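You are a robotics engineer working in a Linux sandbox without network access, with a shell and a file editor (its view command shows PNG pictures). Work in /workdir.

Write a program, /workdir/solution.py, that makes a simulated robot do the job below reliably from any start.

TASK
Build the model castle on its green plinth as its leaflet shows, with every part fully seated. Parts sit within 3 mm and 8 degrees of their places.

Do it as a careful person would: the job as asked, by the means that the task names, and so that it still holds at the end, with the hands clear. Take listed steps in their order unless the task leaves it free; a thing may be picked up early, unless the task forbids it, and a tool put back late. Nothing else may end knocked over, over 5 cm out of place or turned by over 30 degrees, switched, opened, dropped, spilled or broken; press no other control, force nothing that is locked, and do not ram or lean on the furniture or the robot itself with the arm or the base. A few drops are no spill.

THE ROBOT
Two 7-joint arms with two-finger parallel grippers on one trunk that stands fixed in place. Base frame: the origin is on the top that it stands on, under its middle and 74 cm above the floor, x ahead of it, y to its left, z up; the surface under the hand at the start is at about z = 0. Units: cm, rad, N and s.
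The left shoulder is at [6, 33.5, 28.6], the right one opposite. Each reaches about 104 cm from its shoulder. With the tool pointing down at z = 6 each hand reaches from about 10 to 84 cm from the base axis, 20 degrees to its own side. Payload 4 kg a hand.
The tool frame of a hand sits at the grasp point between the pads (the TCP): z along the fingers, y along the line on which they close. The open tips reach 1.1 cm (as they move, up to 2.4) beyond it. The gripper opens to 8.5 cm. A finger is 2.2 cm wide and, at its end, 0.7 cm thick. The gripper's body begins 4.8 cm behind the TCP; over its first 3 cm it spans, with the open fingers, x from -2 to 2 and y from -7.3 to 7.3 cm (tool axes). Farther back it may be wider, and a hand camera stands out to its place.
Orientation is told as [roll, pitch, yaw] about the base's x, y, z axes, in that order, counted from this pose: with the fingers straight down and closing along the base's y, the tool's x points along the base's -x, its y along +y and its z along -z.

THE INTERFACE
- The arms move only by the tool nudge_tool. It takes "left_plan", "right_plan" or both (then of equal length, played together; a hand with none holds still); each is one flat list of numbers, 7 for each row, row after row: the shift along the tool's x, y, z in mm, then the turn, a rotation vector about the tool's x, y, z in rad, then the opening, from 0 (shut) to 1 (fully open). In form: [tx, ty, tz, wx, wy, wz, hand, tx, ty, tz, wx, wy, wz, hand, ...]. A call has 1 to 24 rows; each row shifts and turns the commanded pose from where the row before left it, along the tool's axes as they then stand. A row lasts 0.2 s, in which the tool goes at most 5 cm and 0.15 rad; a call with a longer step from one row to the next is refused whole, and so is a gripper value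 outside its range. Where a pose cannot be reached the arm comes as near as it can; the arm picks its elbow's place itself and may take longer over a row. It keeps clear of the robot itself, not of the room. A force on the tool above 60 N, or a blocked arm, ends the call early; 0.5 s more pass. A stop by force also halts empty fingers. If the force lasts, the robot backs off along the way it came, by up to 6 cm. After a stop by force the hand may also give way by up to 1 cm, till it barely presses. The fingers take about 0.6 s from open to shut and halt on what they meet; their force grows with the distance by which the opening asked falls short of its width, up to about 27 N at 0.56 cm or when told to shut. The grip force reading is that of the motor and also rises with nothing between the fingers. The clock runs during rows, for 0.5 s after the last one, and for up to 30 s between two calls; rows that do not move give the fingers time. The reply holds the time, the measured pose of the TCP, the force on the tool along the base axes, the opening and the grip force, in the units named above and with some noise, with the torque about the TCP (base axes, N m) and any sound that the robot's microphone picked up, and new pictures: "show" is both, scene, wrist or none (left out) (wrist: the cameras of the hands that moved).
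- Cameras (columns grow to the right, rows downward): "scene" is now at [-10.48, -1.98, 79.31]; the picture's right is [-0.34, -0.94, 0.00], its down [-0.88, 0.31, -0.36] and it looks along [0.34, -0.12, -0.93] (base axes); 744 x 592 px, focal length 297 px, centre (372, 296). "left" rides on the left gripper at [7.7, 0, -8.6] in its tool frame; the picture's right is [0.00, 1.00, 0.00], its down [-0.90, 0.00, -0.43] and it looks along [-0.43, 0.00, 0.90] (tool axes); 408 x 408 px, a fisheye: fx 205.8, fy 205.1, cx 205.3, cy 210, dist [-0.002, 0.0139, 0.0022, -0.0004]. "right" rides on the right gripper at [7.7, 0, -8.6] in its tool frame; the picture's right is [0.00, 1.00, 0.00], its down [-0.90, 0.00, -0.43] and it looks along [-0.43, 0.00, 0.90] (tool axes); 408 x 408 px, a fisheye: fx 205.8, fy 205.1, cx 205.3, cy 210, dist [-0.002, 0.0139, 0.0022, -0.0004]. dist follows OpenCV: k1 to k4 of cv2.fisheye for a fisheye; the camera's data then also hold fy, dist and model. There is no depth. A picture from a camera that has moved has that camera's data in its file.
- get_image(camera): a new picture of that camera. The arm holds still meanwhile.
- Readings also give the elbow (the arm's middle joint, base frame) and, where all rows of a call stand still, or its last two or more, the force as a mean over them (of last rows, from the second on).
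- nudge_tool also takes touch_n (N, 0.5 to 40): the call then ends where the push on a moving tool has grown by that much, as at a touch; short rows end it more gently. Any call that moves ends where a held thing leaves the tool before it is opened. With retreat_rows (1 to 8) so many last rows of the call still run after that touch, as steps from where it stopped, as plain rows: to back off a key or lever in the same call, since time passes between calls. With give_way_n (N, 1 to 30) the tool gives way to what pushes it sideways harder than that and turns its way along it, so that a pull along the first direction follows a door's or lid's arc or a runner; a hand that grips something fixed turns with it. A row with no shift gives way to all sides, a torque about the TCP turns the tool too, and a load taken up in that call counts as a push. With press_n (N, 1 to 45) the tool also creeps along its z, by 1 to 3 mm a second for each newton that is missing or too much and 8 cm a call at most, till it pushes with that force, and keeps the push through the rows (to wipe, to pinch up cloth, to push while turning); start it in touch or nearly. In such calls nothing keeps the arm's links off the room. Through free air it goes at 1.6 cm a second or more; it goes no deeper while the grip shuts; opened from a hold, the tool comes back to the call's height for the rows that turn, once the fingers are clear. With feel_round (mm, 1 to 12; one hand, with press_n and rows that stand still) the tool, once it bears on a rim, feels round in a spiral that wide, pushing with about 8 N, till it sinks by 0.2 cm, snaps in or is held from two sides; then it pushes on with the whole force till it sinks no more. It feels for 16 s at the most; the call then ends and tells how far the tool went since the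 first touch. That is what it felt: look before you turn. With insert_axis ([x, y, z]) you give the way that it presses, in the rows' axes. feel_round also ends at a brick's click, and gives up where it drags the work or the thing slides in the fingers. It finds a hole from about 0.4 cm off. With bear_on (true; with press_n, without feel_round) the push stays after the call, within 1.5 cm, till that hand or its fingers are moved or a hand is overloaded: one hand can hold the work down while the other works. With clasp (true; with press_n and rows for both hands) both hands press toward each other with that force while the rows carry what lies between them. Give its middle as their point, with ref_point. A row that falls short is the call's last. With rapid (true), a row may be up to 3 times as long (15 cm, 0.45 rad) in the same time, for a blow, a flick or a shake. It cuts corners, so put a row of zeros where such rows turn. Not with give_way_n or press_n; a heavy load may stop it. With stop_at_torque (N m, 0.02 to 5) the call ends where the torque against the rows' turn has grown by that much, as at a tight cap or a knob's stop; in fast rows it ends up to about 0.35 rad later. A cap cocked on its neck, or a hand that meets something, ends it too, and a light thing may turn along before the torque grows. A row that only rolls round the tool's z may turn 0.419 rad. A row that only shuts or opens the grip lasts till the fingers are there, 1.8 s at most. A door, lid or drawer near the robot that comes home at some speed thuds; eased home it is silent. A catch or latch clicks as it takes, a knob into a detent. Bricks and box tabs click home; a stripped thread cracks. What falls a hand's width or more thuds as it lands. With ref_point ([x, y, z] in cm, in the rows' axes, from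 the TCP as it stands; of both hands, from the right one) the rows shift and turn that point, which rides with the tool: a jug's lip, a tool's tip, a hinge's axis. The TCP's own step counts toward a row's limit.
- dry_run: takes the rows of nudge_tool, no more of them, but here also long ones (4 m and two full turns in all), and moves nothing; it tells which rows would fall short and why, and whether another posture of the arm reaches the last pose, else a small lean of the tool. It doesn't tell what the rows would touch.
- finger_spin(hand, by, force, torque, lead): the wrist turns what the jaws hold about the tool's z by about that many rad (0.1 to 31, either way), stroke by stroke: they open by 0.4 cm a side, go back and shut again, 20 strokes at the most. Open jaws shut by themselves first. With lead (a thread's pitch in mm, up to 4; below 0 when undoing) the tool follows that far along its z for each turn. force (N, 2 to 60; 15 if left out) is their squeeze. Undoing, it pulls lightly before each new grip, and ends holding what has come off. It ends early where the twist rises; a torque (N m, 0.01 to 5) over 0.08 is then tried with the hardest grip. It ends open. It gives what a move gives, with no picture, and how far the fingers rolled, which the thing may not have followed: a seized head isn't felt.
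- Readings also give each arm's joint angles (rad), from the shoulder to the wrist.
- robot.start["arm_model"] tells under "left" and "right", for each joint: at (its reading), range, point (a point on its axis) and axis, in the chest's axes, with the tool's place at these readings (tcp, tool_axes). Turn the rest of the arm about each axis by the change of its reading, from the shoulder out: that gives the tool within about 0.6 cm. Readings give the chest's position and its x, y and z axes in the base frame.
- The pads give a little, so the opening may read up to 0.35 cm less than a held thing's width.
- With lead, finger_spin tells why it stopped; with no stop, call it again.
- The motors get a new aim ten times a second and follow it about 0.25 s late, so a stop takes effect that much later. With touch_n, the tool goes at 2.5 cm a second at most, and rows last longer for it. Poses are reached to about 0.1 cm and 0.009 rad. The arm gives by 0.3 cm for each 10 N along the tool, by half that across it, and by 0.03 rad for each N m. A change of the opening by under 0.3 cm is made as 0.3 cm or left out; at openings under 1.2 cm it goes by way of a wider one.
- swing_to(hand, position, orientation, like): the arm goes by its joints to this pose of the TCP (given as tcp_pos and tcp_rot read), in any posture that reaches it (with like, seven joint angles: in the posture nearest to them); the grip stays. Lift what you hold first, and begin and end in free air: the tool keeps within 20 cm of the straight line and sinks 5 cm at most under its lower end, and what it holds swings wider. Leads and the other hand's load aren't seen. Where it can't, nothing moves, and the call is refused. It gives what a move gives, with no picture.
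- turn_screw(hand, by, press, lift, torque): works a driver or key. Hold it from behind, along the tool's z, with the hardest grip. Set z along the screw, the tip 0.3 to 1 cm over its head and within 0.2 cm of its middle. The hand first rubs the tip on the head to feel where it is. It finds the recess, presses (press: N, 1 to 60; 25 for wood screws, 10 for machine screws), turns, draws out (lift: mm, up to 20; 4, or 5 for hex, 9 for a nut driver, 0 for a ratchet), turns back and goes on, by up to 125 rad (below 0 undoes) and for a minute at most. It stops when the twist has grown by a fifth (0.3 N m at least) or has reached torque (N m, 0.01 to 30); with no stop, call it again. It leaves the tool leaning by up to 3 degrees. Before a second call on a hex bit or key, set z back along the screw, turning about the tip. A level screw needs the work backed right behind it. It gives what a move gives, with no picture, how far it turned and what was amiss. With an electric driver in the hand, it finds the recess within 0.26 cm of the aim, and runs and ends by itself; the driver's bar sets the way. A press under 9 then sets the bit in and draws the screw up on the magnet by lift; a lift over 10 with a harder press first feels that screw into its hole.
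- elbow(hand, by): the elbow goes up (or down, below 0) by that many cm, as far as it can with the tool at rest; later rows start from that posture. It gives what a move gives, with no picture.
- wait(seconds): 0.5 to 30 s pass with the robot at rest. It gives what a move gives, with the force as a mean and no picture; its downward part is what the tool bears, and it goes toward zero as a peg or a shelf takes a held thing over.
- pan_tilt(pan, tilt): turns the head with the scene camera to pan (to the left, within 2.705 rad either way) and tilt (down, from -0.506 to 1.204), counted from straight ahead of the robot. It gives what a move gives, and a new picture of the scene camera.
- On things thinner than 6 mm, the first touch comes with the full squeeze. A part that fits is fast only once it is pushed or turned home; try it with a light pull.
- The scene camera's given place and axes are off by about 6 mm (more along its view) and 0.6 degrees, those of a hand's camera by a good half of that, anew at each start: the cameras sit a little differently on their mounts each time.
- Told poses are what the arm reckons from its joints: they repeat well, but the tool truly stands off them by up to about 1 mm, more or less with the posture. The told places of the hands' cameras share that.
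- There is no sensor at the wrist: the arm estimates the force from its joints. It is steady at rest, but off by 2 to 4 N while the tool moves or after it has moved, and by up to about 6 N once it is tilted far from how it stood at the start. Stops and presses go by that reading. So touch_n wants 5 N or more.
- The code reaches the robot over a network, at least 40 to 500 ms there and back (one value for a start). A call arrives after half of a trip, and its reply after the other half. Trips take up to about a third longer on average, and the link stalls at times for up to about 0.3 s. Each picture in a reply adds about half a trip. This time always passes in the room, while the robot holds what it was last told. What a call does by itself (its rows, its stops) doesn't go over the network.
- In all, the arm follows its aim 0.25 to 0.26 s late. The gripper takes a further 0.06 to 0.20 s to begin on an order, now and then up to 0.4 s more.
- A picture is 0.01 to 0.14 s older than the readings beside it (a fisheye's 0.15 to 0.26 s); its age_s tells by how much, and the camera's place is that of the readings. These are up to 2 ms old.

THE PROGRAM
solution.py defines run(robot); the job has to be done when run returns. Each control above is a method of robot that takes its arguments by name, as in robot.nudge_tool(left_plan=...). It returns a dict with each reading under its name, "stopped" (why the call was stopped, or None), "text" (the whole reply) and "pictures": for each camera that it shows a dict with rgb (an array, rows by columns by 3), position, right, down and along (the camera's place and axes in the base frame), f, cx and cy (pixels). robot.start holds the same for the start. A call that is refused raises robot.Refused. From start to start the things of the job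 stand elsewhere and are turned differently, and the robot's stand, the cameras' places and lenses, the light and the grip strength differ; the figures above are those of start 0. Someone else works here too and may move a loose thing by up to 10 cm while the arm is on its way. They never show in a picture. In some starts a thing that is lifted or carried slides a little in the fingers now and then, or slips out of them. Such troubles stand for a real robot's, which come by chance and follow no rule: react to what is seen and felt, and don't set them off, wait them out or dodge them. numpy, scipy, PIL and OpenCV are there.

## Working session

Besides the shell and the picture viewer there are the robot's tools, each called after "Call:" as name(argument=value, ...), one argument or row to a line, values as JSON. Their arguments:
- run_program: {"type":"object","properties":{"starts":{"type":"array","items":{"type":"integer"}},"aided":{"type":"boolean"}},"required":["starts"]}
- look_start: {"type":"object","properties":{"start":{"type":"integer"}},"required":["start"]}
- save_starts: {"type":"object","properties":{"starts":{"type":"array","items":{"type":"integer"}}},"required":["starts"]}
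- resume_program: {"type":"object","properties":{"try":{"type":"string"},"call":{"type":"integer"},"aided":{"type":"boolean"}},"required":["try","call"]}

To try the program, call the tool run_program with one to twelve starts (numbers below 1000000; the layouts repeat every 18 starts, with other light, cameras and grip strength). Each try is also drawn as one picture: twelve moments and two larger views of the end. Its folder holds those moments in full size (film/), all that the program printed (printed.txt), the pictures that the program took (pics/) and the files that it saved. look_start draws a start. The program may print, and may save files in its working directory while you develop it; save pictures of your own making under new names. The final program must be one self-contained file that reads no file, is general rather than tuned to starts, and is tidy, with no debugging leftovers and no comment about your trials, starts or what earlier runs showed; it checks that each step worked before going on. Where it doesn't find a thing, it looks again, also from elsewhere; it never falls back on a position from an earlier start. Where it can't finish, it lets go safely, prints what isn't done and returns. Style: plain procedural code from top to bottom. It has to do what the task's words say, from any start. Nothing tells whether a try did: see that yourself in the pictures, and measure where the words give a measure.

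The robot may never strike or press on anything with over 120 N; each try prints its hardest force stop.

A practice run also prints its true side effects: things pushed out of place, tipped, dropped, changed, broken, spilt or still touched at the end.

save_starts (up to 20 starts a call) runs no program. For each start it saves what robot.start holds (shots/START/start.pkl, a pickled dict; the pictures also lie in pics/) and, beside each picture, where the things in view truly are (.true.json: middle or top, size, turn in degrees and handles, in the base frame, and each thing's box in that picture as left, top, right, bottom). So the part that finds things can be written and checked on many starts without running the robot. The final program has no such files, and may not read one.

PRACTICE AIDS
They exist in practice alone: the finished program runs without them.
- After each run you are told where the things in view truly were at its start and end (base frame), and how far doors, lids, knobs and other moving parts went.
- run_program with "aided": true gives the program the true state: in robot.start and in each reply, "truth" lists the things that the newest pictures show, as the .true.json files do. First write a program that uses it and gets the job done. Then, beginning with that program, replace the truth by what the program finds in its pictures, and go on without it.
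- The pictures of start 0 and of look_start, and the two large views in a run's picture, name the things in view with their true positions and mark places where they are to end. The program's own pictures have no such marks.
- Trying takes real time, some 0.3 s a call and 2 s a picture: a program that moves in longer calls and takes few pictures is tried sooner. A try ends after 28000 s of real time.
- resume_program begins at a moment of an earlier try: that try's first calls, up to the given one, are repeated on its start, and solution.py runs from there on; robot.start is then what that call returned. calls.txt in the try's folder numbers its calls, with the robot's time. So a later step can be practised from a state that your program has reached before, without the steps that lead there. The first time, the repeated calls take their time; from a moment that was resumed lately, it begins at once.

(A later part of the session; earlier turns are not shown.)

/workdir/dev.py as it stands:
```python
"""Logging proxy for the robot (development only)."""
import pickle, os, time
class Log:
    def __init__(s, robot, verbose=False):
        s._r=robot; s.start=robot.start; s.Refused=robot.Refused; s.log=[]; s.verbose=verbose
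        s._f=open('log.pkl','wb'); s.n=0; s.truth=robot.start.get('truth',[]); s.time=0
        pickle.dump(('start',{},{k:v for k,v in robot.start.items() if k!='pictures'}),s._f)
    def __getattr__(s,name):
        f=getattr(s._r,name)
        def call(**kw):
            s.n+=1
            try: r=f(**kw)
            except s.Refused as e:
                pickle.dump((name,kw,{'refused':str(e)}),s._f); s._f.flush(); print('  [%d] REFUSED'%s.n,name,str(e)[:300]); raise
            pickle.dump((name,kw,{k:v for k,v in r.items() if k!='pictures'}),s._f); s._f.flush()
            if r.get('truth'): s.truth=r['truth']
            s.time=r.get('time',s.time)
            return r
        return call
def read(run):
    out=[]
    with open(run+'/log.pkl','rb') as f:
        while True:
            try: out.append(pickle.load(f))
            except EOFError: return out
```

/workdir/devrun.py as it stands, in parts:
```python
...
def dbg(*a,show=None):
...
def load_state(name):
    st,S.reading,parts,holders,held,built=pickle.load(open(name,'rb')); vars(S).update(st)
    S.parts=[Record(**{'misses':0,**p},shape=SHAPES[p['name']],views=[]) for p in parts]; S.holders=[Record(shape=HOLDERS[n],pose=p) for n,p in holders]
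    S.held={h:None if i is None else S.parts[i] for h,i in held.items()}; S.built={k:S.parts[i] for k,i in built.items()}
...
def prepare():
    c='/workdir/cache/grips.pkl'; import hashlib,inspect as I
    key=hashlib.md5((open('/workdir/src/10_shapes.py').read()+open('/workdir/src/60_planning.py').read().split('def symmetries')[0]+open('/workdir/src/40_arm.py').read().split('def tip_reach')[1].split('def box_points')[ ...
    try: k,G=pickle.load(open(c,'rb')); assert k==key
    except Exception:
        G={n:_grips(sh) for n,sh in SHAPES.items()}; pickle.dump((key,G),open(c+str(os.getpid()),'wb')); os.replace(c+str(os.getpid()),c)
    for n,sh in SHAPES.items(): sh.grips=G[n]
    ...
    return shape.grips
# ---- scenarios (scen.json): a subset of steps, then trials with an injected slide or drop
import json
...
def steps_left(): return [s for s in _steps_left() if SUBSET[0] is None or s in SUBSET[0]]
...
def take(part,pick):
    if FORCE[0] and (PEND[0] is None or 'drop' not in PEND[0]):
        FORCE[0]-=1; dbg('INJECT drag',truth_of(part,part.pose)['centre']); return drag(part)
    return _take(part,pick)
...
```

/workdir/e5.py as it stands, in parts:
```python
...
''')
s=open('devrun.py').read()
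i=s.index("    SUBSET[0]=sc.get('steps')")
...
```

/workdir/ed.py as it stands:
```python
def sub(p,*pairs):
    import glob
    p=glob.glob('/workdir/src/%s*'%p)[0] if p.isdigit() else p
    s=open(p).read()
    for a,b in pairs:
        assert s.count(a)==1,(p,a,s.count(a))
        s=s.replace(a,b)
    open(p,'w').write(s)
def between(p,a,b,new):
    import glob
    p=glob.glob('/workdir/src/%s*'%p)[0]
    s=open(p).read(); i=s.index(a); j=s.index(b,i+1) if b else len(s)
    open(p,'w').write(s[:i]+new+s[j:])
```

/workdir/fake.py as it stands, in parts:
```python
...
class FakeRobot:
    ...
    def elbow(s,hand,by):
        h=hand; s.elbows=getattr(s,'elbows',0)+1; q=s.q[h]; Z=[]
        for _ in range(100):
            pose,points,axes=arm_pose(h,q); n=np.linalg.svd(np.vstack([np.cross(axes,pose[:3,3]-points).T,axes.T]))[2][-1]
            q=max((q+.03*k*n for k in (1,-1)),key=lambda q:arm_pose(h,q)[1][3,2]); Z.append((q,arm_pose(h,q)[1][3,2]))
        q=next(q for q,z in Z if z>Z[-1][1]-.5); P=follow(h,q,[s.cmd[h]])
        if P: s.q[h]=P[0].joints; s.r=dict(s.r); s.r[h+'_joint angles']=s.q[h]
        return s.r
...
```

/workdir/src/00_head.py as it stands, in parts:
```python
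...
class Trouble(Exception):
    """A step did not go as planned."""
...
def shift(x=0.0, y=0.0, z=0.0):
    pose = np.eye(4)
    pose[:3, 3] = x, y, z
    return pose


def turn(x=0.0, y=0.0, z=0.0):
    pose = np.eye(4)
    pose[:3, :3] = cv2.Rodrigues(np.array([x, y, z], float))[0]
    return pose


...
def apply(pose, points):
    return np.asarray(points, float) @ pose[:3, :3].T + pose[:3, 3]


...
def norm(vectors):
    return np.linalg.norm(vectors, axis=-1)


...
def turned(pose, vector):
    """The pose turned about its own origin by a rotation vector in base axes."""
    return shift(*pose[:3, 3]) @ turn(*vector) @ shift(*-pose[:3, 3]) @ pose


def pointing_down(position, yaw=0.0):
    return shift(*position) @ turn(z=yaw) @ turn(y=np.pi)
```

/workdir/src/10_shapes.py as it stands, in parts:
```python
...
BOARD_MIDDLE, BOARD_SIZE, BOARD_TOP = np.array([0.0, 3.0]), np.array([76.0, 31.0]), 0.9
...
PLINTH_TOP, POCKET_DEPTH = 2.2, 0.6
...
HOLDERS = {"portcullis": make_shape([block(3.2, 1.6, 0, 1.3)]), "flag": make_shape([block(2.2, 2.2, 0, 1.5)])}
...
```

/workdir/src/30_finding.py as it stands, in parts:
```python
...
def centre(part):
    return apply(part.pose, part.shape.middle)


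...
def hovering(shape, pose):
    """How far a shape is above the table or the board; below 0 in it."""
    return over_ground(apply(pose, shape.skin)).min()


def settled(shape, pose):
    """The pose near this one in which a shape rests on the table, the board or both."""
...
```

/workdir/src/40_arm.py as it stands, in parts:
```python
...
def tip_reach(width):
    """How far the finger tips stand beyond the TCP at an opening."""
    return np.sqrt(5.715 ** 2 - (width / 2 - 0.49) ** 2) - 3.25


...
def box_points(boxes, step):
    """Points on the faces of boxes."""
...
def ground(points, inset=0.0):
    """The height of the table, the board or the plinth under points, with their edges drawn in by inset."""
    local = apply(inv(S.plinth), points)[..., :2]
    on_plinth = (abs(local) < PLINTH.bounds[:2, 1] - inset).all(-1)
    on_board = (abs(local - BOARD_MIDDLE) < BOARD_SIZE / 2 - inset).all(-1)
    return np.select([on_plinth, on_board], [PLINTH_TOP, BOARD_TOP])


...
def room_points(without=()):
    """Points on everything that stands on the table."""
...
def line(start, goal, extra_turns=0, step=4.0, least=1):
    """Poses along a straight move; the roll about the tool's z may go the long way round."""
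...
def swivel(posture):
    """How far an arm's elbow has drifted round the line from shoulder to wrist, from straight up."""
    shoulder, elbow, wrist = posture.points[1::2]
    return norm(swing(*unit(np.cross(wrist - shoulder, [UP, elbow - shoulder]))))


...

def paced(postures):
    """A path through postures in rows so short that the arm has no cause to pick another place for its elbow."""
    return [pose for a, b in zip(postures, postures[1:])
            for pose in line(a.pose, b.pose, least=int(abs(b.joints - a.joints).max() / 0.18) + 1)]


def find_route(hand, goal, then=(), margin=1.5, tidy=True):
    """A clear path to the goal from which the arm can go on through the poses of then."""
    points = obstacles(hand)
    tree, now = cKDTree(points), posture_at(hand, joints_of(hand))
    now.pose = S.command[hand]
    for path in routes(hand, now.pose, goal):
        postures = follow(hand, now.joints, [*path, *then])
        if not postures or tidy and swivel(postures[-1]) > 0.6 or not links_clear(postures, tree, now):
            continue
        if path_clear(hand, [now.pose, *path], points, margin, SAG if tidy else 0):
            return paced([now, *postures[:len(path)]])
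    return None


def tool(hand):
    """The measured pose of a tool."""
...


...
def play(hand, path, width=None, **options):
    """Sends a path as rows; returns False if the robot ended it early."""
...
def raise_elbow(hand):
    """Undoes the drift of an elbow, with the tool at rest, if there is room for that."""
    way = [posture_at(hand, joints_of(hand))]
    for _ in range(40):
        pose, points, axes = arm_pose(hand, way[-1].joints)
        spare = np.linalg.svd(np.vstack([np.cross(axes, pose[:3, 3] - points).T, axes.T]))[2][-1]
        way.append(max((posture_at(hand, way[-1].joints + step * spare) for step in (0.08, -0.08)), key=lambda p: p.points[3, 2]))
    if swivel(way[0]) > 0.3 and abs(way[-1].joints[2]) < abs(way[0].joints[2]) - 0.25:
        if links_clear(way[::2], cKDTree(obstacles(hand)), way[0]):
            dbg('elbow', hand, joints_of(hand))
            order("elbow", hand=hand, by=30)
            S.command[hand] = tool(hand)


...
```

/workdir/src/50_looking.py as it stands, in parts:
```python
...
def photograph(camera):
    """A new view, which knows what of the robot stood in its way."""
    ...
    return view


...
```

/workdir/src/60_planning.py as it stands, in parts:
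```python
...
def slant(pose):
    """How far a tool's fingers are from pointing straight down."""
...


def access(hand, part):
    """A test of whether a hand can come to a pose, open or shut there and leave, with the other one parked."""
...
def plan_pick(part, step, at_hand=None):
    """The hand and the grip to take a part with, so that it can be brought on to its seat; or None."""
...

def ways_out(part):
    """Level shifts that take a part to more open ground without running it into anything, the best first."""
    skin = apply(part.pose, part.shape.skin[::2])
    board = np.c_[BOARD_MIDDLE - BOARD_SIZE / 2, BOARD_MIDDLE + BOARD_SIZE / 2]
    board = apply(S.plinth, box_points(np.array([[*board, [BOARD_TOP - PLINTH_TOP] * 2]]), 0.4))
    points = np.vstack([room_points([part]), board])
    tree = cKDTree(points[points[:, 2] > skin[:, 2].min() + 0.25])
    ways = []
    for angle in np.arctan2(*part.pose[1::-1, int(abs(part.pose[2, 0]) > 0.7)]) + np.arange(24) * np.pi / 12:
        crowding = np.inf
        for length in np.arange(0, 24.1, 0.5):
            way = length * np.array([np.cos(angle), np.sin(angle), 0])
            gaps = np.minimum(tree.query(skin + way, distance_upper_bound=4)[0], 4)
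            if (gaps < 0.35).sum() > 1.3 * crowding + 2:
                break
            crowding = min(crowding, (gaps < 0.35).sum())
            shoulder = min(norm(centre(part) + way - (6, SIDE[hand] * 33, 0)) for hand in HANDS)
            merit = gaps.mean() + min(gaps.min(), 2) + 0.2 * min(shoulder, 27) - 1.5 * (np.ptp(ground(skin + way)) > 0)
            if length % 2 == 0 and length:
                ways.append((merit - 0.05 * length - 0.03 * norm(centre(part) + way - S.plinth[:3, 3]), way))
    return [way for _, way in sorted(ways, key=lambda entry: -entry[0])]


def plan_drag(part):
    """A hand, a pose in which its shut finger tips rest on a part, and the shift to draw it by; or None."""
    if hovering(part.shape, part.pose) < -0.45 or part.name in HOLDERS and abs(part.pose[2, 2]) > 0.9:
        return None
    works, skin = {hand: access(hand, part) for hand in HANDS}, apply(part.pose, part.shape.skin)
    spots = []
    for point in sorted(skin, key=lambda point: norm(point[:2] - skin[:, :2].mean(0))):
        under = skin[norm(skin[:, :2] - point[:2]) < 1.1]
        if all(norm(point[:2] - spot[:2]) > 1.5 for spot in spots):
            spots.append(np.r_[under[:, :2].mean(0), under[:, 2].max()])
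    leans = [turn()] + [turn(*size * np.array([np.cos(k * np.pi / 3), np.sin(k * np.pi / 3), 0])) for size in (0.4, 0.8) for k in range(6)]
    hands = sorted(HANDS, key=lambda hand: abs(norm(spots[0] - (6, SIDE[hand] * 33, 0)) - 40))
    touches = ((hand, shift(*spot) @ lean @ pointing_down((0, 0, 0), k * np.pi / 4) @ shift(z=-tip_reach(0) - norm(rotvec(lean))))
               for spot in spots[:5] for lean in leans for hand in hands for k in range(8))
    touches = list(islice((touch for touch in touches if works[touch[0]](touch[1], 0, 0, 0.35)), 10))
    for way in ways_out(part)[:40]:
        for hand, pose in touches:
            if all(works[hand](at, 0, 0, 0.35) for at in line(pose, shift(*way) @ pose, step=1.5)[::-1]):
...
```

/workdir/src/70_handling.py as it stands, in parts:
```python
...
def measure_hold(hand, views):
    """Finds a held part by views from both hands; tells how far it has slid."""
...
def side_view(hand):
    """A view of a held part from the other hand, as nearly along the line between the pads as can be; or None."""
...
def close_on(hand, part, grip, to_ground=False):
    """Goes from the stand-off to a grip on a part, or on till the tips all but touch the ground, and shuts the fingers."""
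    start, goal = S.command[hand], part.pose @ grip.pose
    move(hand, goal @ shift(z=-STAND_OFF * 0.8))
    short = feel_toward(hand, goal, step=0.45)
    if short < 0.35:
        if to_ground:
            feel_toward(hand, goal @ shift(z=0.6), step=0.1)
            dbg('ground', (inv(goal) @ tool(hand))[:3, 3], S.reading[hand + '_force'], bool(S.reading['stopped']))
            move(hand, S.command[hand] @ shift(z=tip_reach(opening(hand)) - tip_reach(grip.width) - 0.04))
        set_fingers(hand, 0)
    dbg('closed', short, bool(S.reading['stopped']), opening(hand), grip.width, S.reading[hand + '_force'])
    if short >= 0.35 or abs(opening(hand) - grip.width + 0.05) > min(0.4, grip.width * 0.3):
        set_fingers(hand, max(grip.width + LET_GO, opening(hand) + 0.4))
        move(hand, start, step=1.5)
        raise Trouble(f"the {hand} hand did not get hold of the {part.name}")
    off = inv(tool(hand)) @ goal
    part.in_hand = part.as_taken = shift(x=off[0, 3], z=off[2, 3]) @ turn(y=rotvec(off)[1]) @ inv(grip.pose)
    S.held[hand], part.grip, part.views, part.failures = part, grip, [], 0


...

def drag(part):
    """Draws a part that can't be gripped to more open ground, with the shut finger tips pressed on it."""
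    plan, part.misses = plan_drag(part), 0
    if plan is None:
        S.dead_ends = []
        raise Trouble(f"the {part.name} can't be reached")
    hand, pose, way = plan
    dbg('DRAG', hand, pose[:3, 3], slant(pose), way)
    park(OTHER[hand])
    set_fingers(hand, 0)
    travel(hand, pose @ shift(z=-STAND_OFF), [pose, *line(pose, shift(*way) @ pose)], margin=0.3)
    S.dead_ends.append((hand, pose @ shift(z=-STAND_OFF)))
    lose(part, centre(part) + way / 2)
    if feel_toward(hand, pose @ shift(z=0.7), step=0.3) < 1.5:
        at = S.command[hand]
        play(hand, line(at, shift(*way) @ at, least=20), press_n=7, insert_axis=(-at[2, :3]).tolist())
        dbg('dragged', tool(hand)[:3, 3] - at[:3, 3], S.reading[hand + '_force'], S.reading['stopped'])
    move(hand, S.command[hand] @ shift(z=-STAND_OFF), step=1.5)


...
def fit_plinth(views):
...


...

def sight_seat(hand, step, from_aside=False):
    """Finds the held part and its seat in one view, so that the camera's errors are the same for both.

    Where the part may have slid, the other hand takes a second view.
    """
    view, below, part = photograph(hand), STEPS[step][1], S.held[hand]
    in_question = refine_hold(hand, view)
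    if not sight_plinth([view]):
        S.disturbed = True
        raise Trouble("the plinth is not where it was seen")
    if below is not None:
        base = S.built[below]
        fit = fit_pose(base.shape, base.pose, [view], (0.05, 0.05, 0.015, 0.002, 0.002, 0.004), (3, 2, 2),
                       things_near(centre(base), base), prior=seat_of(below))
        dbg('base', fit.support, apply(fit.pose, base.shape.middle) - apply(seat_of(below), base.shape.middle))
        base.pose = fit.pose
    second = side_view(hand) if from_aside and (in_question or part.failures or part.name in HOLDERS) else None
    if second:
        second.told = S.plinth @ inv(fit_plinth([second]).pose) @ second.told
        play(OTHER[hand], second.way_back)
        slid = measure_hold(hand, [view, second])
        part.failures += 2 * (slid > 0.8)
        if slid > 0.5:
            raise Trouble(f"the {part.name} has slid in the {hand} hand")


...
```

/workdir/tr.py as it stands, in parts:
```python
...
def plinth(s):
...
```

```bash
cd /workdir && python3 - <<'EOF'
from ed import *
sub('40',("if swivel(way[0]) > 0.3 and abs(way[-1].joints[2]) < abs(way[0].joints[2]) - 0.25:",
 "if swivel(way[0]) > 0.3 and abs(way[-1].joints[2]) < abs(way[0].joints[2]) and way[-1].points[3, 2] > way[0].points[3, 2] + 1:"))
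between('60','def ways_out',None,'''def ways_out(part):
    """Level shifts that take a part to more open ground without running it into anything, the best first."""
    skin = apply(part.pose, part.shape.skin[::2])
    board = np.c_[BOARD_MIDDLE - BOARD_SIZE / 2, BOARD_MIDDLE + BOARD_SIZE / 2]
    board = apply(S.plinth, box_points(np.array([[*board, [BOARD_TOP - PLINTH_TOP] * 2]]), 0.4))
    points = np.vstack([room_points([part]), board])
    tree = cKDTree(points[points[:, 2] > skin[:, 2].min() + 0.25])
    ways = []
    for angle in np.arctan2(*part.pose[1::-1, int(abs(part.pose[2, 0]) > 0.7)]) + np.arange(24) * np.pi / 12:
        crowding = np.inf
        for length in np.arange(0, 24.1, 0.5):
            way = length * np.array([np.cos(angle), np.sin(angle), 0])
            gaps, end = np.minimum(tree.query(skin + way, distance_upper_bound=4)[0], 4), centre(part) + way
            if (gaps < 0.35).sum() > 1.3 * crowding + 2:
                break
            crowding = min(crowding, (gaps < 0.35).sum())
            if length % 2 == 0 and length:
                room = gaps.mean() + min(gaps.min(), 2) - 1.5 * (np.ptp(ground(skin + way)) > 0)
                handy = min(27, *[norm(end - (6, SIDE[hand] * 33, 0)) for hand in HANDS]) + min(end[0], 15)
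                ways.append((room + 0.15 * handy - 0.1 * length - 0.03 * norm(end - S.plinth[:3, 3]), way))
    chosen = []
    for _, way in sorted(ways, key=lambda entry: -entry[0]):
        if all(norm(way - other) > 1.9 for other in chosen):
            chosen.append(way)
    return chosen


def touches(part, works):
    """Hands and poses in which the shut finger tips can rest on a part, those over its middle first."""
    skin, spots = apply(part.pose, part.shape.skin), []
    for point in sorted(skin, key=lambda point: norm(point[:2] - skin[:, :2].mean(0))):
        if all(norm(point[:2] - spot[:2]) > 1.5 for spot in spots):
            under = skin[norm(skin[:, :2] - point[:2]) < 1.1]
            spots.append(np.r_[under[:, :2].mean(0), under[:, 2].max()])
    leans = [np.zeros(3)] + [size * turn(z=k * np.pi / 3)[:3, 0] for size in (0.4, 0.8) for k in range(6)]
    hands = sorted(HANDS, key=lambda hand: abs(norm(spots[0] - (6, SIDE[hand] * 33, 0)) - 40))
    for spot, lean, hand, roll in product(spots[:5], leans, hands, np.arange(8) * np.pi / 4):
        pose = turned(pointing_down(spot, roll), lean) @ shift(z=-tip_reach(0) - norm(lean))
        if works[hand](pose, 0, 0, 0.35):
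            yield hand, pose


def plan_drag(part, step):
    """A hand, its pose on a part and a shift that draws the part to where it can be gripped, or toward that; or None."""
    if hovering(part.shape, part.pose) < -0.45 or part.name in HOLDERS and abs(part.pose[2, 2]) > 0.9:
        return None
    works = {hand: access(hand, part) for hand in HANDS}
    starts, here, plans = list(islice(touches(part, works), 10)), part.pose, []
    for way in ways_out(part)[:30]:
        plans += islice(((hand, pose, way) for hand, pose in starts
                         if all(works[hand](at, 0, 0, 0.35) for at in line(pose, shift(*way) @ pose, step=1.5)[::-1])), 1)
    for plan in plans[:14]:
        part.pose = settled(part.shape, shift(*plan[2]) @ here)
        pick, part.pose = plan_pick(part, step), here
        if pick:
            return plan
    return max(plans[:5], key=lambda plan: norm(plan[2]), default=None)
''')
sub('70',("def drag(part):","def drag(part, step):"),("plan_drag(part), 0","plan_drag(part, step), 0"),
('''    second = side_view(hand) if from_aside and (in_question or part.failures or part.name in HOLDERS) else None
    if second:
        second.told = S.plinth @ inv(fit_plinth([second]).pose) @ second.told
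        play(OTHER[hand], second.way_back)
        slid = measure_hold(hand, [view, second])
        part.failures += 2 * (slid > 0.8)
        if slid > 0.5:
            raise Trouble(f"the {part.name} has slid in the {hand} hand")
''','''    if from_aside and (in_question or part.failures or part.name in HOLDERS):
        slid = measure_from_aside(hand, view)
        part.failures += 2 * (slid > 0.8)
        if slid > 0.5:
            raise Trouble(f"the {part.name} has slid in the {hand} hand")
'''),
('''def sight_seat(hand, step, from_aside=False):''','''def measure_from_aside(hand, view):
    """How far a part held over the plinth has slid; it is turned to the other hand's camera if need be."""
    part, hover = S.held[hand], S.command[hand]
    second, turn_back = side_view(hand), []
    for yaw in (1.5, -1.5):
        path = not second and not turn_back and find_route(hand, turned(shift(z=2) @ hover, yaw * UP))
        if path and play(hand, path):
            part.pose, turn_back = tool(hand) @ part.in_hand, [hover, *path][-2::-1]
            view, second = photograph(hand), side_view(hand)
    slid = 0.0
    if second:
        second.told = S.plinth @ inv(fit_plinth([second]).pose) @ second.told
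        play(OTHER[hand], second.way_back)
        slid = measure_hold(hand, [view, second])
    play(hand, turn_back)
    dbg('aside', bool(second), len(turn_back))
    return slid


def sight_seat(hand, step, from_aside=False):'''))
sub('90',("return drag(part)","return drag(part, step)"))
sub('devrun.py',("return drag(part)","return drag(part,steps_left()[0])"))
EOF
cat > t17.py <<'EOF'
from rv import *
import sys
np.set_printoptions(precision=2,suppress=True,linewidth=200)
D.dbg=lambda *a,**k:None
prepare()
def fix():
    for h in S.holders:
        if h.shape is HOLDERS['portcullis']: h.pose=S.table@shift(20,2,-1.3)
for f,name,step,mv in (('025_start46/state301','flag',14,0),('025_start43/state788','portcullis',5,0),('025_start57/state187','long wall',2,0),('025_start57/state187','long wall',2,4),('025_start57/state187','long wall',2,8),('027_start43/state88','tower foot',7,0)):
    load_state('runs/%s.pkl'%f); S.dead_ends=[]; fix()
    part=min([p for p in S.parts if p.name==name],key=lambda p:p.pose[0,3]); t=time.time(); part.pose=shift(y=mv)@part.pose
    W=ways_out(part); t1=time.time(); P=plan_drag(part,step)
    print(f,apply(inv(S.plinth),centre(part)),'ways',len(W),[w[:2].round().tolist() for w in W[:4]],'%.0fs %.0fs'%(t1-t,time.time()-t1))
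    if P:
        print('  ',P[0],P[1][:3,3]-centre(part),round(slant(P[1]),1),P[2],end=''); part.pose=settled(part.shape,shift(*P[2])@part.pose); t=time.time(); P=plan_pick(part,step)
        print('  ',P and (P.hand,P.action,P.width,P.margin,round(float(P.cost),2)),'%.0fs'%(time.time()-t))
EOF
python3 t17.py
```

```text
025_start46/state301 [-9.86 10.64 -1.09] ways 66 [[3.0, -2.0], [4.0, -0.0], [4.0, 2.0], [5.0, -3.0]] 0s 3s
   left [ 0.16 -1.83  2.73] 0.4 [ 3.35 -2.19  0.  ]   ('left', 'hand over', 0.5, 0.15, 1.01) 1s
025_start43/state788 [19.5   4.33 -0.34] ways 22 [[3.0, -3.0], [1.0, -8.0], [1.0, -10.0], [3.0, -8.0]] 0s 2s
   right [-0.25  0.58  2.67] 0.0 [ 3.07 -2.56  0.  ]   ('right', 'hand over', 4.2, 0.15, 1.01) 2s
025_start57/state187 [16.58 21.15 -1.54] ways 2 [[0.0, -2.0], [0.0, -4.0]] 0s 2s
   right [-0.05 -0.1   2.99] 0.0 [ 0.08 -2.    0.  ]   ('right', 'hand over', 4.6, 0.15, 1.21) 2s
025_start57/state187 [12.58 21.16 -1.53] ways 15 [[0.0, -2.0], [0.0, -4.0], [0.0, -6.0], [0.0, -8.0]] 0s 8s
   right [-0.05 -0.1   2.99] 0.0 [ 0.23 -6.    0.  ]   ('right', 'hand over', 4.6, 0.15, 1.21) 2s
025_start57/state187 [ 8.58 21.17 -1.53] ways 18 [[-0.0, 2.0], [0.0, -2.0], [0.0, -4.0], [0.0, -6.0]] 0s 16s
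   right [-0.05 -0.1   2.99] 0.0 [ 0.38 -9.99  0.  ]   ('right', 'hand over', 4.6, 0.15, 1.21) 2s
027_start43/state88 [ -3.5  -14.84   0.49] ways 74 [[-3.0, -3.0], [-4.0, -1.0], [-2.0, -0.0], [-4.0, 1.0]] 1s 2s
   right [ 0.32 -0.25  4.89] 0.0 [-2.94 -2.71  0.  ]   ('right', 'place', 4.4, 0.6, 0.19) 1s
```

```bash
cd /workdir && awk '$1>=338 && $1<=356' runs/027_start39/dbg.txt | grep -v "recheck" | cut -c1-160; for s in 57 75 93; do echo $s; grep -v recheck runs/025_start$s/dbg.txt | grep -A9 "pick" | head -10 | cut -c1-170; done; python3 - <<'EOF'
import dev,numpy as np
L=dev.read('runs/027_start39')
for i in range(349,356):
    n,kw,r=L[i]
    if 'right_tcp_pos' in r: print(i,n,len(kw.get('right_plan',[]))//7,r['right_tcp_pos'],r['right_tcp_rot'],r['right_grip_width'],r['right_force'],str(r['stopped'])[:60],[ (t['centre'],t['tilt']) for t in r.get('truth',[]) if 'long' in t['name']])
EOF
```

```text
 338  952 | search 1 ((long wall 0.70 [51.59 -17.08 0.54] T[-0.01 0.12 -0.06] yaw+0 tilt 88/90))
 344  968 | inspected long wall 3 0.72 0.52 [-0.019 0.009 0.057] T[-0.03 0.13 0.00] yaw+0 tilt 90/90
 344  970 | pick right hand over 4.60 1.21 0.15 1.57 0.00
 347  976 | before grip 0.57 0.77 [0.035 -0.027 0.006] T[0.00 0.10 0.01] yaw-0 tilt 90/90 <ov12>
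 350  981 | ground [-0.01 0.03 0.12] (-0.20 0.20 2.20) True
 352  984 | closed 0.09 False 4.60 4.60 (0.30 0.10 1.20)
 353  986 | action hand over
 355  994 | TROUBLE the long wall has slipped out of the right hand
57
 124  319 | pick right hand over 4.60 1.21 0.15 1.57 0.00
 127  325 | before grip 0.63 0.76 [-0.031 -0.021 0.002] T[-0.06 0.03 0.00] yaw-0 tilt 90/90 <ov1>
 130  331 | ground [0.00 0.05 0.14] (-0.50 1.40 -2.00) True
 132  334 | closed 0.05 False 4.55 4.60 (0.00 1.70 -1.70)
 133  336 | action hand over
 135  340 | TROUBLE the long wall has slipped out of the right hand
 144  354 | plinth 0.54 [-0.11 0.10 -0.06] 0.04 
 147  362 | elbow right [0.77 0.46 0.93 1.89 -0.65 0.93 -2.65]
 150  366 | elbow right [0.09 0.83 0.46 1.22 -0.63 1.55 -2.66]
 154  373 | elbow right [-0.42 0.87 -0.68 1.23 0.15 1.41 0.85]
75
 131  331 | pick right hand over 4.60 1.21 0.15 1.57 0.00
 134  337 | before grip 0.59 0.75 [0.054 -0.007 0.005] T[-0.00 -0.03 0.01] yaw-0 tilt 90/90 <ov1>
 137  342 | ground [0.01 0.01 0.12] (-1.20 -0.60 -1.00) True
 139  345 | closed 0.05 False 4.58 4.60 (0.40 1.50 -2.90)
 140  347 | action hand over
 144  366 | swing left [0.29 0.16 -0.29 1.84 0.05 1.14 -0.05] [0.55 0.15 0.00 1.85 0.00 1.14 0.00]
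 148  376 | measured 0.14 0.59 0.60 T[-0.00 0.08 0.01] yaw+0 tilt 52/52 T[-0.03 0.11 -0.05] yaw+0 tilt 52/52 <ov2>
 148  376 | offered T[-0.03 0.10 -0.04] yaw+0 tilt 52/52 <ov3>
 151  383 | closed 0.07 False 1.19 1.20 (0.30 -0.10 0.40)
 153  386 | elbow right [0.30 0.70 0.81 1.75 -0.90 1.83 -2.56]
93
 119  320 | pick right hand over 4.60 1.21 0.15 1.57 0.00
 122  325 | before grip 0.59 0.73 [-0.009 -0.034 0.001] T[0.03 -0.13 0.00] yaw-1 tilt 90/90 <ov1>
 125  331 | ground [0.04 -0.01 0.15] (-2.20 -1.40 0.30) True
 127  335 | closed 0.10 False 4.59 4.60 (0.00 -3.60 1.90)
 128  338 | action hand over
 131  353 | elbow left [-0.74 -0.28 -0.36 1.19 -0.27 1.74 0.26]
 136  365 | measured 0.05 0.58 0.58 T[0.03 0.04 -0.03] yaw+0 tilt 52/52 T[0.05 0.08 -0.05] yaw+0 tilt 52/52 <ov2>
 136  365 | offered T[0.04 0.09 -0.06] yaw+0 tilt 51/52 <ov3>
 139  373 | closed 0.08 False 1.20 1.20 (3.80 3.40 0.30)
 141  376 | elbow right [0.30 0.71 0.82 1.75 -0.90 1.83 -2.55]
349 nudge_tool 9 [51.56, -24.1, 2.98] [0.002, -0.002, -1.571] 5.31 [0.3, 0.1, 1.0] None [([51.6, -17.2, 0.6], 90)]
350 nudge_tool 6 [51.63, -24.11, 2.94] [-0.007, 0.0, -1.571] 5.31 [-0.2, 0.2, 2.2] stopped in row 5 (right hand): the force on the tool changed [([51.6, -17.2, 0.6], 90)]
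351 nudge_tool 1 [51.63, -24.14, 3.09] [-0.005, 0.0, -1.571] 5.31 [0.2, 0.2, 1.4] None [([51.6, -17.2, 0.6], 90)]
352 nudge_tool 1 [51.63, -24.14, 3.1] [-0.007, 0.0, -1.573] 4.6 [0.3, 0.1, 1.2] None [([51.6, -17.2, 0.6], 90)]
353 nudge_tool 5 [51.54, -24.1, 8.09] [-0.007, -0.002, -1.571] 4.6 [0.6, -0.8, -0.4] None [([51.6, -17.2, 5.6], 90)]
354 nudge_tool 24 [47.53, -21.95, 27.0] [-0.258, -0.126, -3.112] 1.03 [0.7, -0.5, 1.7] stopped in row 18 (right hand): the held thing left the tool [([34.8, -18.2, 3.2], 18)]
355 wait 0 [47.55, -21.94, 27.0] [-0.258, -0.126, -3.112] 0.0 [1.1, -0.1, 1.7] None [([34.8, -18.2, 3.2], 17)]
```

```bash
cd /workdir && python3 - <<'EOF'
from ed import *
between('60','    for plan in plans[:14]:',None,'''    costs = []
    for rank, (_, _, way) in enumerate(plans[:14]):
        part.pose = settled(part.shape, shift(*way) @ here)
        pick = plan_pick(part, step)
        costs.append(0.02 * rank + (pick.cost - pick.margin if pick else 9 - 0.02 * norm(way)))
    part.pose = here
    return plans[np.argmin(costs)] if plans else None
''')
sub('40',('''def paced(postures):
    """A path through postures in rows so short that the arm has no cause to pick another place for its elbow."""
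    return [pose for a, b in zip(postures, postures[1:])
            for pose in line(a.pose, b.pose, least=int(abs(b.joints - a.joints).max() / 0.18) + 1)]
''','''def paced(postures, gently):
    """A path through postures in rows so short that the arm has no cause to pick another place for its elbow."""
    return [pose for a, b in zip(postures, postures[1:])
            for pose in line(a.pose, b.pose, least=int(abs(b.joints - a.joints).max() / (0.05 if gently else 0.18)) + 1)]
'''),
("return paced([now, *postures[:len(path)]])","return paced([now, *postures[:len(path)]], gently=S.held[hand] and S.held[hand].by_its_edge)"))
sub('70',("S.held[hand], part.grip, part.views, part.failures = part, grip, [], 0","S.held[hand], part.grip, part.views, part.failures, part.by_its_edge = part, grip, [], 0, to_ground"))
sub('devrun.py',("{'misses':0,**p}","{'misses':0,'by_its_edge':False,**p}"))
import json
json.dump({"39":{"steps":[2],"trials":[{"step":2}]},"57":{"steps":[2],"trials":[{"step":2}]},
"46":{"steps":[3,13,14],"trials":[{"step":14,"drop":0.1,"via":[12,10],"drag":1},{"step":14,"drop":0.5,"via":[-14,-10]}]},
"43":{"steps":[4,5,7],"trials":[{"step":5,"drop":0.9,"via":[-20,-5],"drag":1},{"step":7,"drag":1}]},
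"41":{"steps":[0,1,2,3,4,13,14],"trials":[{"step":14,"drop":0.85}]},
"45":{"steps":[3,13,14],"trials":[{"step":14,"slide":[0,0.8,0.1]},{"step":14,"slide":[0.2,1.5,-0.08]},{"step":14,"slide":[0,0.4,0.15]}]}},open('scen.json','w'))
EOF
python3 t17.py | grep "^  "
```

```text
   left [ 0.16 -1.83  2.73] 0.4 [ 3.35 -2.19  0.  ]   ('left', 'hand over', 0.5, 0.15, 1.01) 1s
   right [-0.25  0.58  2.67] 0.0 [ 0.72 -7.97  0.  ]   ('right', 'hand over', 4.2, 0.15, 0.95) 2s
   right [-0.05 -0.1   2.99] 0.0 [ 0.15 -4.    0.  ]   ('right', 'hand over', 4.6, 0.15, 1.12) 2s
   right [-0.05 -0.1   2.99] 0.0 [ 0.31 -7.99  0.  ]   ('right', 'hand over', 4.6, 0.15, 1.12) 2s
   right [-0.05 -0.1   2.99] 0.0 [  0.46 -11.99   0.  ]   ('right', 'hand over', 4.6, 0.15, 1.01) 2s
   right [ 0.32 -0.25  4.89] 0.0 [-2.94 -2.71  0.  ]   ('right', 'place', 4.4, 0.6, 0.19) 1s
```

Call:
run_program(
  starts=[39,57,46,43,41,45],
  aided=true,
)

```text
start 39: the program ran to its end; ended at 179 s after 56 calls; force stops 0; side effects: none; picture: runs/028_start39/film.png
truly, at the start (base frame, cm): long castle wall middle [51.4, -15.2, 0.6], turned -90.0 degrees; short castle wall middle [16.5, -4.2, 2.3], turned 103.0 degrees; short castle wall middle [33.9, -39.7, 0.6], turned -6.0 degrees; castle gate middle [41.0, 23.0, 4.2], turned -90.0 degrees; portcullis middle [32.5, -18.5, 4.6], turned -90.0 degrees; gatehouse top middle [50.6, 39.5, 1.3], turned 105.0 degrees; grey tower foot middle [40.8, 40.7, 2.8], turned -124.0 degrees; white turret middle [15.9, 29.0, 2.7], turned 23.0 degrees; blue turret roof middle [20.8, 39.1, 3.0], turned -54.0 degrees; grey tower foot middle [45.3, 10.3, 3.1], turned -105.0 degrees; white turret middle [18.4, 10.3, 3.1], turned -17.0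 degrees; blue turret roof middle [31.5, 35.3, 3.0], turned -90.0 degrees; castle keep middle [23.4, -43.2, 2.0], turned 7.0 degrees; keep battlement middle [49.6, -31.2, 2.1], turned -157.0 degrees; red flag middle [41.5, -33.5, 3.5], turned -90.0 degrees; castle leaflet middle [63.4, 1.2, 13.3], turned -89.0 degrees
truly, at the end (base frame, cm): long castle wall middle [35.6, 1.5, 3.9], turned -90.0 degrees; short castle wall middle [16.5, -4.2, 2.3], turned 103.0 degrees; short castle wall middle [33.9, -39.7, 0.6], turned -6.0 degrees; castle gate middle [41.0, 23.0, 4.2], turned -90.0 degrees; portcullis middle [32.5, -18.5, 4.6], turned -90.0 degrees; gatehouse top middle [50.6, 39.5, 1.3], turned 105.0 degrees; grey tower foot middle [40.8, 40.7, 2.8], turned -124.0 degrees; white turret middle [15.9, 29.0, 2.7], turned 23.0 degrees; blue turret roof middle [20.8, 39.1, 3.0], turned -54.0 degrees; grey tower foot middle [45.3, 10.3, 3.1], turned -105.0 degrees; white turret middle [18.4, 10.3, 3.1], turned -17.0 degrees; blue turret roof middle [31.5, 35.3, 3.0], turned -90.0 degrees; castle keep middle [23.4, -43.2, 2.0], turned 7.0 degrees; keep battlement middle [49.6, -31.2, 2.1], turned -157.0 degrees; red flag middle [41.5, -33.5, 3.5], turned -90.0 degrees
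The castle is built.
built 1 calls 56 real 368

start 57: the program ran to its end; ended at 361 s after 173 calls; force stops 0; side effects: none; picture: runs/028_start57/film.png
truly, at the start (base frame, cm): long castle wall middle [51.4, -15.2, 0.6], turned -90.0 degrees; short castle wall middle [16.5, -4.2, 2.3], turned 103.0 degrees; short castle wall middle [33.9, -39.7, 0.6], turned -6.0 degrees; castle gate middle [41.0, 23.0, 4.2], turned -90.0 degrees; portcullis middle [32.5, -18.5, 4.6], turned -90.0 degrees; gatehouse top middle [50.6, 39.5, 1.3], turned 105.0 degrees; grey tower foot middle [40.8, 40.7, 2.8], turned -124.0 degrees; white turret middle [15.9, 29.0, 2.7], turned 23.0 degrees; blue turret roof middle [20.8, 39.1, 3.0], turned -54.0 degrees; grey tower foot middle [45.3, 10.3, 3.1], turned -105.0 degrees; white turret middle [18.4, 10.3, 3.1], turned -17.0 degrees; blue turret roof middle [31.5, 35.3, 3.0], turned -90.0 degrees; castle keep middle [23.4, -43.2, 2.0], turned 7.0 degrees; keep battlement middle [49.6, -31.2, 2.1], turned -157.0 degrees; red flag middle [41.5, -33.5, 3.5], turned -90.0 degrees; castle leaflet middle [63.4, 1.2, 13.3], turned -89.0 degrees
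truly, at the end (base frame, cm): long castle wall middle [35.6, 1.5, 3.9], turned -90.0 degrees; short castle wall middle [16.5, -4.2, 2.3], turned 103.0 degrees; short castle wall middle [33.9, -39.7, 0.6], turned -6.0 degrees; castle gate middle [41.0, 23.0, 4.2], turned -90.0 degrees; portcullis middle [32.5, -18.5, 4.6], turned -90.0 degrees; gatehouse top middle [50.6, 39.5, 1.3], turned 105.0 degrees; grey tower foot middle [40.8, 40.7, 2.8], turned -124.0 degrees; white turret middle [15.9, 29.0, 2.7], turned 23.0 degrees; blue turret roof middle [20.8, 39.1, 3.0], turned -54.0 degrees; grey tower foot middle [45.3, 10.3, 3.1], turned -105.0 degrees; white turret middle [18.4, 10.3, 3.1], turned -17.0 degrees; blue turret roof middle [31.5, 35.3, 3.0], turned -90.0 degrees; castle keep middle [23.4, -43.2, 2.0], turned 7.0 degrees; keep battlement middle [49.6, -31.2, 2.1], turned -157.0 degrees
The castle is built.
built 1 calls 173 real 457

start 46: the program ran to its end; ended at 2016 s after 754 calls; force stops 0; side effects: none; picture: runs/028_start46/film.png
truly, at the start (base frame, cm): long castle wall middle [45.0, -17.4, 3.2], turned -84.0 degrees; short castle wall middle [27.4, -36.5, 3.2], turned 157.0 degrees; short castle wall middle [18.6, -12.8, 3.2], turned 123.0 degrees; castle gate middle [41.0, 13.0, 4.2], turned -90.0 degrees; portcullis middle [32.5, -28.5, 4.6], turned -90.0 degrees; gatehouse top middle [51.8, 13.4, 1.3], turned -90.0 degrees; grey tower foot middle [16.0, 29.6, 2.6], turned -65.0 degrees; white turret middle [50.3, 24.5, 2.8], turned 56.0 degrees; blue turret roof middle [20.5, 22.1, 3.0], turned -4.0 degrees; grey tower foot middle [34.2, 7.2, 3.1], turned -172.0 degrees; white turret middle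 [18.4, 12.3, 3.1], turned -2.0 degrees; blue turret roof middle [16.9, -0.5, 2.8], turned 27.0 degrees; castle keep middle [12.4, -40.2, 2.0], turned -150.0 degrees; keep battlement middle [35.9, -36.2, 2.3], turned 151.0 degrees; red flag middle [41.5, -43.5, 3.5], turned -90.0 degrees; castle leaflet middle [62.9, -12.8, 13.3], turned -92.0 degrees
truly, at the end (base frame, cm): long castle wall middle [45.0, -17.4, 3.2], turned -84.0 degrees; short castle wall middle [27.4, -36.5, 3.2], turned 157.0 degrees; short castle wall middle [18.6, -12.8, 3.2], turned 123.0 degrees; castle gate middle [41.0, 13.0, 4.2], turned -90.0 degrees; portcullis middle [32.5, -28.5, 4.6], turned -90.0 degrees; gatehouse top middle [51.8, 13.4, 1.3], turned -90.0 degrees; grey tower foot middle [16.0, 29.6, 2.6], turned -65.0 degrees; white turret middle [50.3, 24.5, 2.8], turned 56.0 degrees; blue turret roof middle [20.5, 22.1, 3.0], turned -4.0 degrees; grey tower foot middle [34.2, 7.2, 3.1], turned -172.0 degrees; white turret middle [18.4, 12.3, 3.1], turned -2.0 degrees; blue turret roof middle [16.7, -0.5, 2.7], turned 25.0 degrees; castle keep middle [31.7, -8.5, 5.7], turned 90.0 degrees; keep battlement middle [31.7, -8.5, 10.4], turned 0.0 degrees; red flag middle [31.7, -9.6, 12.9], turned -91.0 degrees
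flag: the flag has slipped out of the right hand
flag: the right hand did not get hold of the flag
flag: the flag has slipped out of the right hand
flag: the flag can't be reached
the flag is not in its seat
The castle is built.
built 3 calls 754 real 2366

start 43: the program ran to its end; ended at 1066 s after 442 calls; force stops 0; side effects: none; picture: runs/028_start43/film.png
truly, at the start (base frame, cm): long castle wall middle [36.5, -10.0, 3.2], turned -90.0 degrees; short castle wall middle [15.7, -10.1, 3.2], turned -121.0 degrees; short castle wall middle [19.2, -30.1, 0.6], turned 4.0 degrees; castle gate middle [36.0, 33.0, 4.2], turned -90.0 degrees; portcullis middle [27.5, -8.5, 4.6], turned -90.0 degrees; gatehouse top middle [17.2, 50.5, 2.3], turned 116.0 degrees; grey tower foot middle [10.7, 15.0, 2.6], turned -87.0 degrees; white turret middle [4.4, 6.3, 2.2], turned -135.0 degrees; blue turret roof middle [42.6, 38.6, 3.0], turned -101.0 degrees; grey tower foot middle [27.1, 27.3, 3.1], turned 81.0 degrees; white turret middle [31.8, 47.6, 3.1], turned -48.0 degrees; blue turret roof middle [23.5, 50.6, 2.8], turned 85.0 degrees; castle keep middle [40.2, -32.4, 2.0], turned 176.0 degrees; keep battlement middle [45.5, -19.5, 2.0], turned -152.0 degrees; red flag middle [36.5, -23.5, 3.5], turned -90.0 degrees; castle leaflet middle [57.2, 7.9, 13.3], turned -87.0 degrees
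truly, at the end (base frame, cm): long castle wall middle [36.5, -10.0, 3.2], turned -90.0 degrees; short castle wall middle [15.7, -10.1, 3.2], turned -121.0 degrees; short castle wall middle [19.2, -30.1, 0.6], turned 4.0 degrees; castle gate middle [21.9, 11.5, 4.9], turned -90.0 degrees; portcullis middle [21.9, 11.5, 5.3], turned -90.0 degrees; gatehouse top middle [17.2, 51.3, 2.1], turned 117.0 degrees; grey tower foot middle [21.9, 19.5, 4.4], turned 164.0 degrees; white turret middle [4.4, 6.3, 2.2], turned -135.0 degrees; blue turret roof middle [42.6, 38.6, 3.0], turned -101.0 degrees; grey tower foot middle [27.1, 27.3, 3.1], turned 81.0 degrees; white turret middle [31.8, 47.6, 3.1], turned -48.0 degrees; blue turret roof middle [23.5, 50.6, 2.8], turned 85.0 degrees; castle keep middle [40.2, -32.4, 2.0], turned 176.0 degrees; keep battlement middle [45.5, -19.5, 2.0], turned -152.0 degrees
portcullis: the portcullis has slipped out of the left hand
portcullis: the portcullis can't be reached
The castle is built.
built 3 calls 442 real 1282

start 41: the program ran to its end; ended at 1677 s after 572 calls; force stops 0; side effects: none; picture: runs/028_start41/film.png
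truly, at the start (base frame, cm): long castle wall middle [47.9, -17.8, 3.2], turned 88.0 degrees; short castle wall middle [18.6, -11.9, 3.2], turned 152.0 degrees; short castle wall middle [17.3, -41.5, 2.3], turned -78.0 degrees; castle gate middle [41.0, 18.0, 4.2], turned -90.0 degrees; portcullis middle [32.5, -23.5, 4.6], turned -90.0 degrees; gatehouse top middle [36.1, 28.4, 2.5], turned 75.0 degrees; grey tower foot middle [15.4, 8.6, 2.6], turned 155.0 degrees; white turret middle [19.4, 21.1, 3.1], turned 150.0 degrees; blue turret roof middle [16.3, 30.9, 2.6], turned -136.0 degrees; grey tower foot middle [33.3, 12.6, 3.1], turned -41.0 degrees; white turret middle [48.4, 28.1, 3.1], turned -6.0 degrees; blue turret roof middle [34.9, 21.1, 3.0], turned -169.0 degrees; castle keep middle [21.4, -32.0, 5.0], turned 61.0 degrees; keep battlement middle [36.8, -42.7, 2.0], turned 71.0 degrees; red flag middle [41.5, -38.5, 3.5], turned -90.0 degrees; castle leaflet middle [63.2, -10.1, 13.3], turned -93.0 degrees
truly, at the end (base frame, cm): long castle wall middle [35.6, -3.5, 3.9], turned -90.0 degrees; short castle wall middle [32.1, 4.5, 3.9], turned 0.0 degrees; short castle wall middle [32.1, -11.5, 3.9], turned 0.0 degrees; castle gate middle [26.9, -3.5, 4.9], turned -90.0 degrees; portcullis middle [32.5, -23.5, 4.6], turned -88.0 degrees; gatehouse top middle [36.1, 28.4, 2.5], turned 75.0 degrees; grey tower foot middle [15.4, 8.7, 2.6], turned 155.0 degrees; white turret middle [19.4, 21.1, 3.1], turned 150.0 degrees; blue turret roof middle [16.3, 30.9, 2.6], turned -136.0 degrees; grey tower foot middle [33.3, 12.6, 3.1], turned -41.0 degrees; white turret middle [48.4, 28.1, 3.1], turned -6.0 degrees; blue turret roof middle [34.9, 21.1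, 3.0], turned -169.0 degrees; castle keep middle [31.7, -3.5, 5.7], turned 180.0 degrees; keep battlement middle [31.7, -3.4, 10.4], turned -90.0 degrees; red flag middle [34.1, -23.0, 1.1], turned -176.0 degrees
flag: the flag has slipped out of the right hand
Not done: flag
built 6 calls 572 real 2037

start 45: the program ran to its end; ended at 636 s after 276 calls; force stops 0; side effects: none; picture: runs/028_start45/film.png
truly, at the start (base frame, cm): long castle wall middle [42.2, 6.9, 3.2], turned 79.0 degrees; short castle wall middle [13.3, -1.2, 3.2], turned -13.0 degrees; short castle wall middle [18.9, -34.6, 0.6], turned -165.0 degrees; castle gate middle [36.0, 28.0, 4.2], turned -90.0 degrees; portcullis middle [27.5, -13.5, 4.6], turned -90.0 degrees; gatehouse top middle [32.9, 43.9, 2.5], turned -15.0 degrees; grey tower foot middle [22.8, 43.5, 3.1], turned -2.0 degrees; white turret middle [17.1, 35.0, 3.1], turned -166.0 degrees; blue turret roof middle [43.4, 33.1, 3.0], turned 133.0 degrees; grey tower foot middle [40.5, 19.3, 3.1], turned 173.0 degrees; white turret middle [13.2, 6.7, 3.1], turned 141.0 degrees; blue turret roof middle [13.1, 43.7, 2.8], turned 154.0 degrees; castle keep middle [14.6, -22.2, 5.0], turned -19.0 degrees; keep battlement middle [45.2, -19.6, 2.0], turned 64.0 degrees; red flag middle [36.5, -28.6, 3.5], turned -90.0 degrees; castle leaflet middle [57.0, 6.4, 13.3], turned -92.0 degrees
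truly, at the end (base frame, cm): long castle wall middle [42.2, 6.9, 3.2], turned 79.0 degrees; short castle wall middle [13.3, -1.2, 3.2], turned -13.0 degrees; short castle wall middle [18.9, -34.6, 0.6], turned -165.0 degrees; castle gate middle [36.0, 28.0, 4.2], turned -90.0 degrees; portcullis middle [27.5, -13.5, 4.6], turned -90.0 degrees; gatehouse top middle [32.9, 43.9, 2.5], turned -15.0 degrees; grey tower foot middle [22.8, 43.5, 3.1], turned -2.0 degrees; white turret middle [17.1, 35.0, 3.1], turned -166.0 degrees; blue turret roof middle [43.4, 33.1, 3.0], turned 133.0 degrees; grey tower foot middle [40.5, 19.3, 3.1], turned 173.0 degrees; white turret middle [13.2, 6.7, 3.1], turned 141.0 degrees; blue turret roof middle [13.1, 43.8, 2.8], turned 154.0 degrees; castle keep middle [26.7, 6.5, 5.7], turned 0.0 degrees; keep battlement middle [26.8, 6.5, 10.4], turned -90.0 degrees; red flag middle [26.7, 5.5, 12.9], turned -96.0 degrees
flag: the flag has slid in the right hand
flag: the flag has slid in the right hand
the flag is not in its seat
flag: the flag has slid in the right hand
The castle is built.
built 3 calls 276 real 826
```

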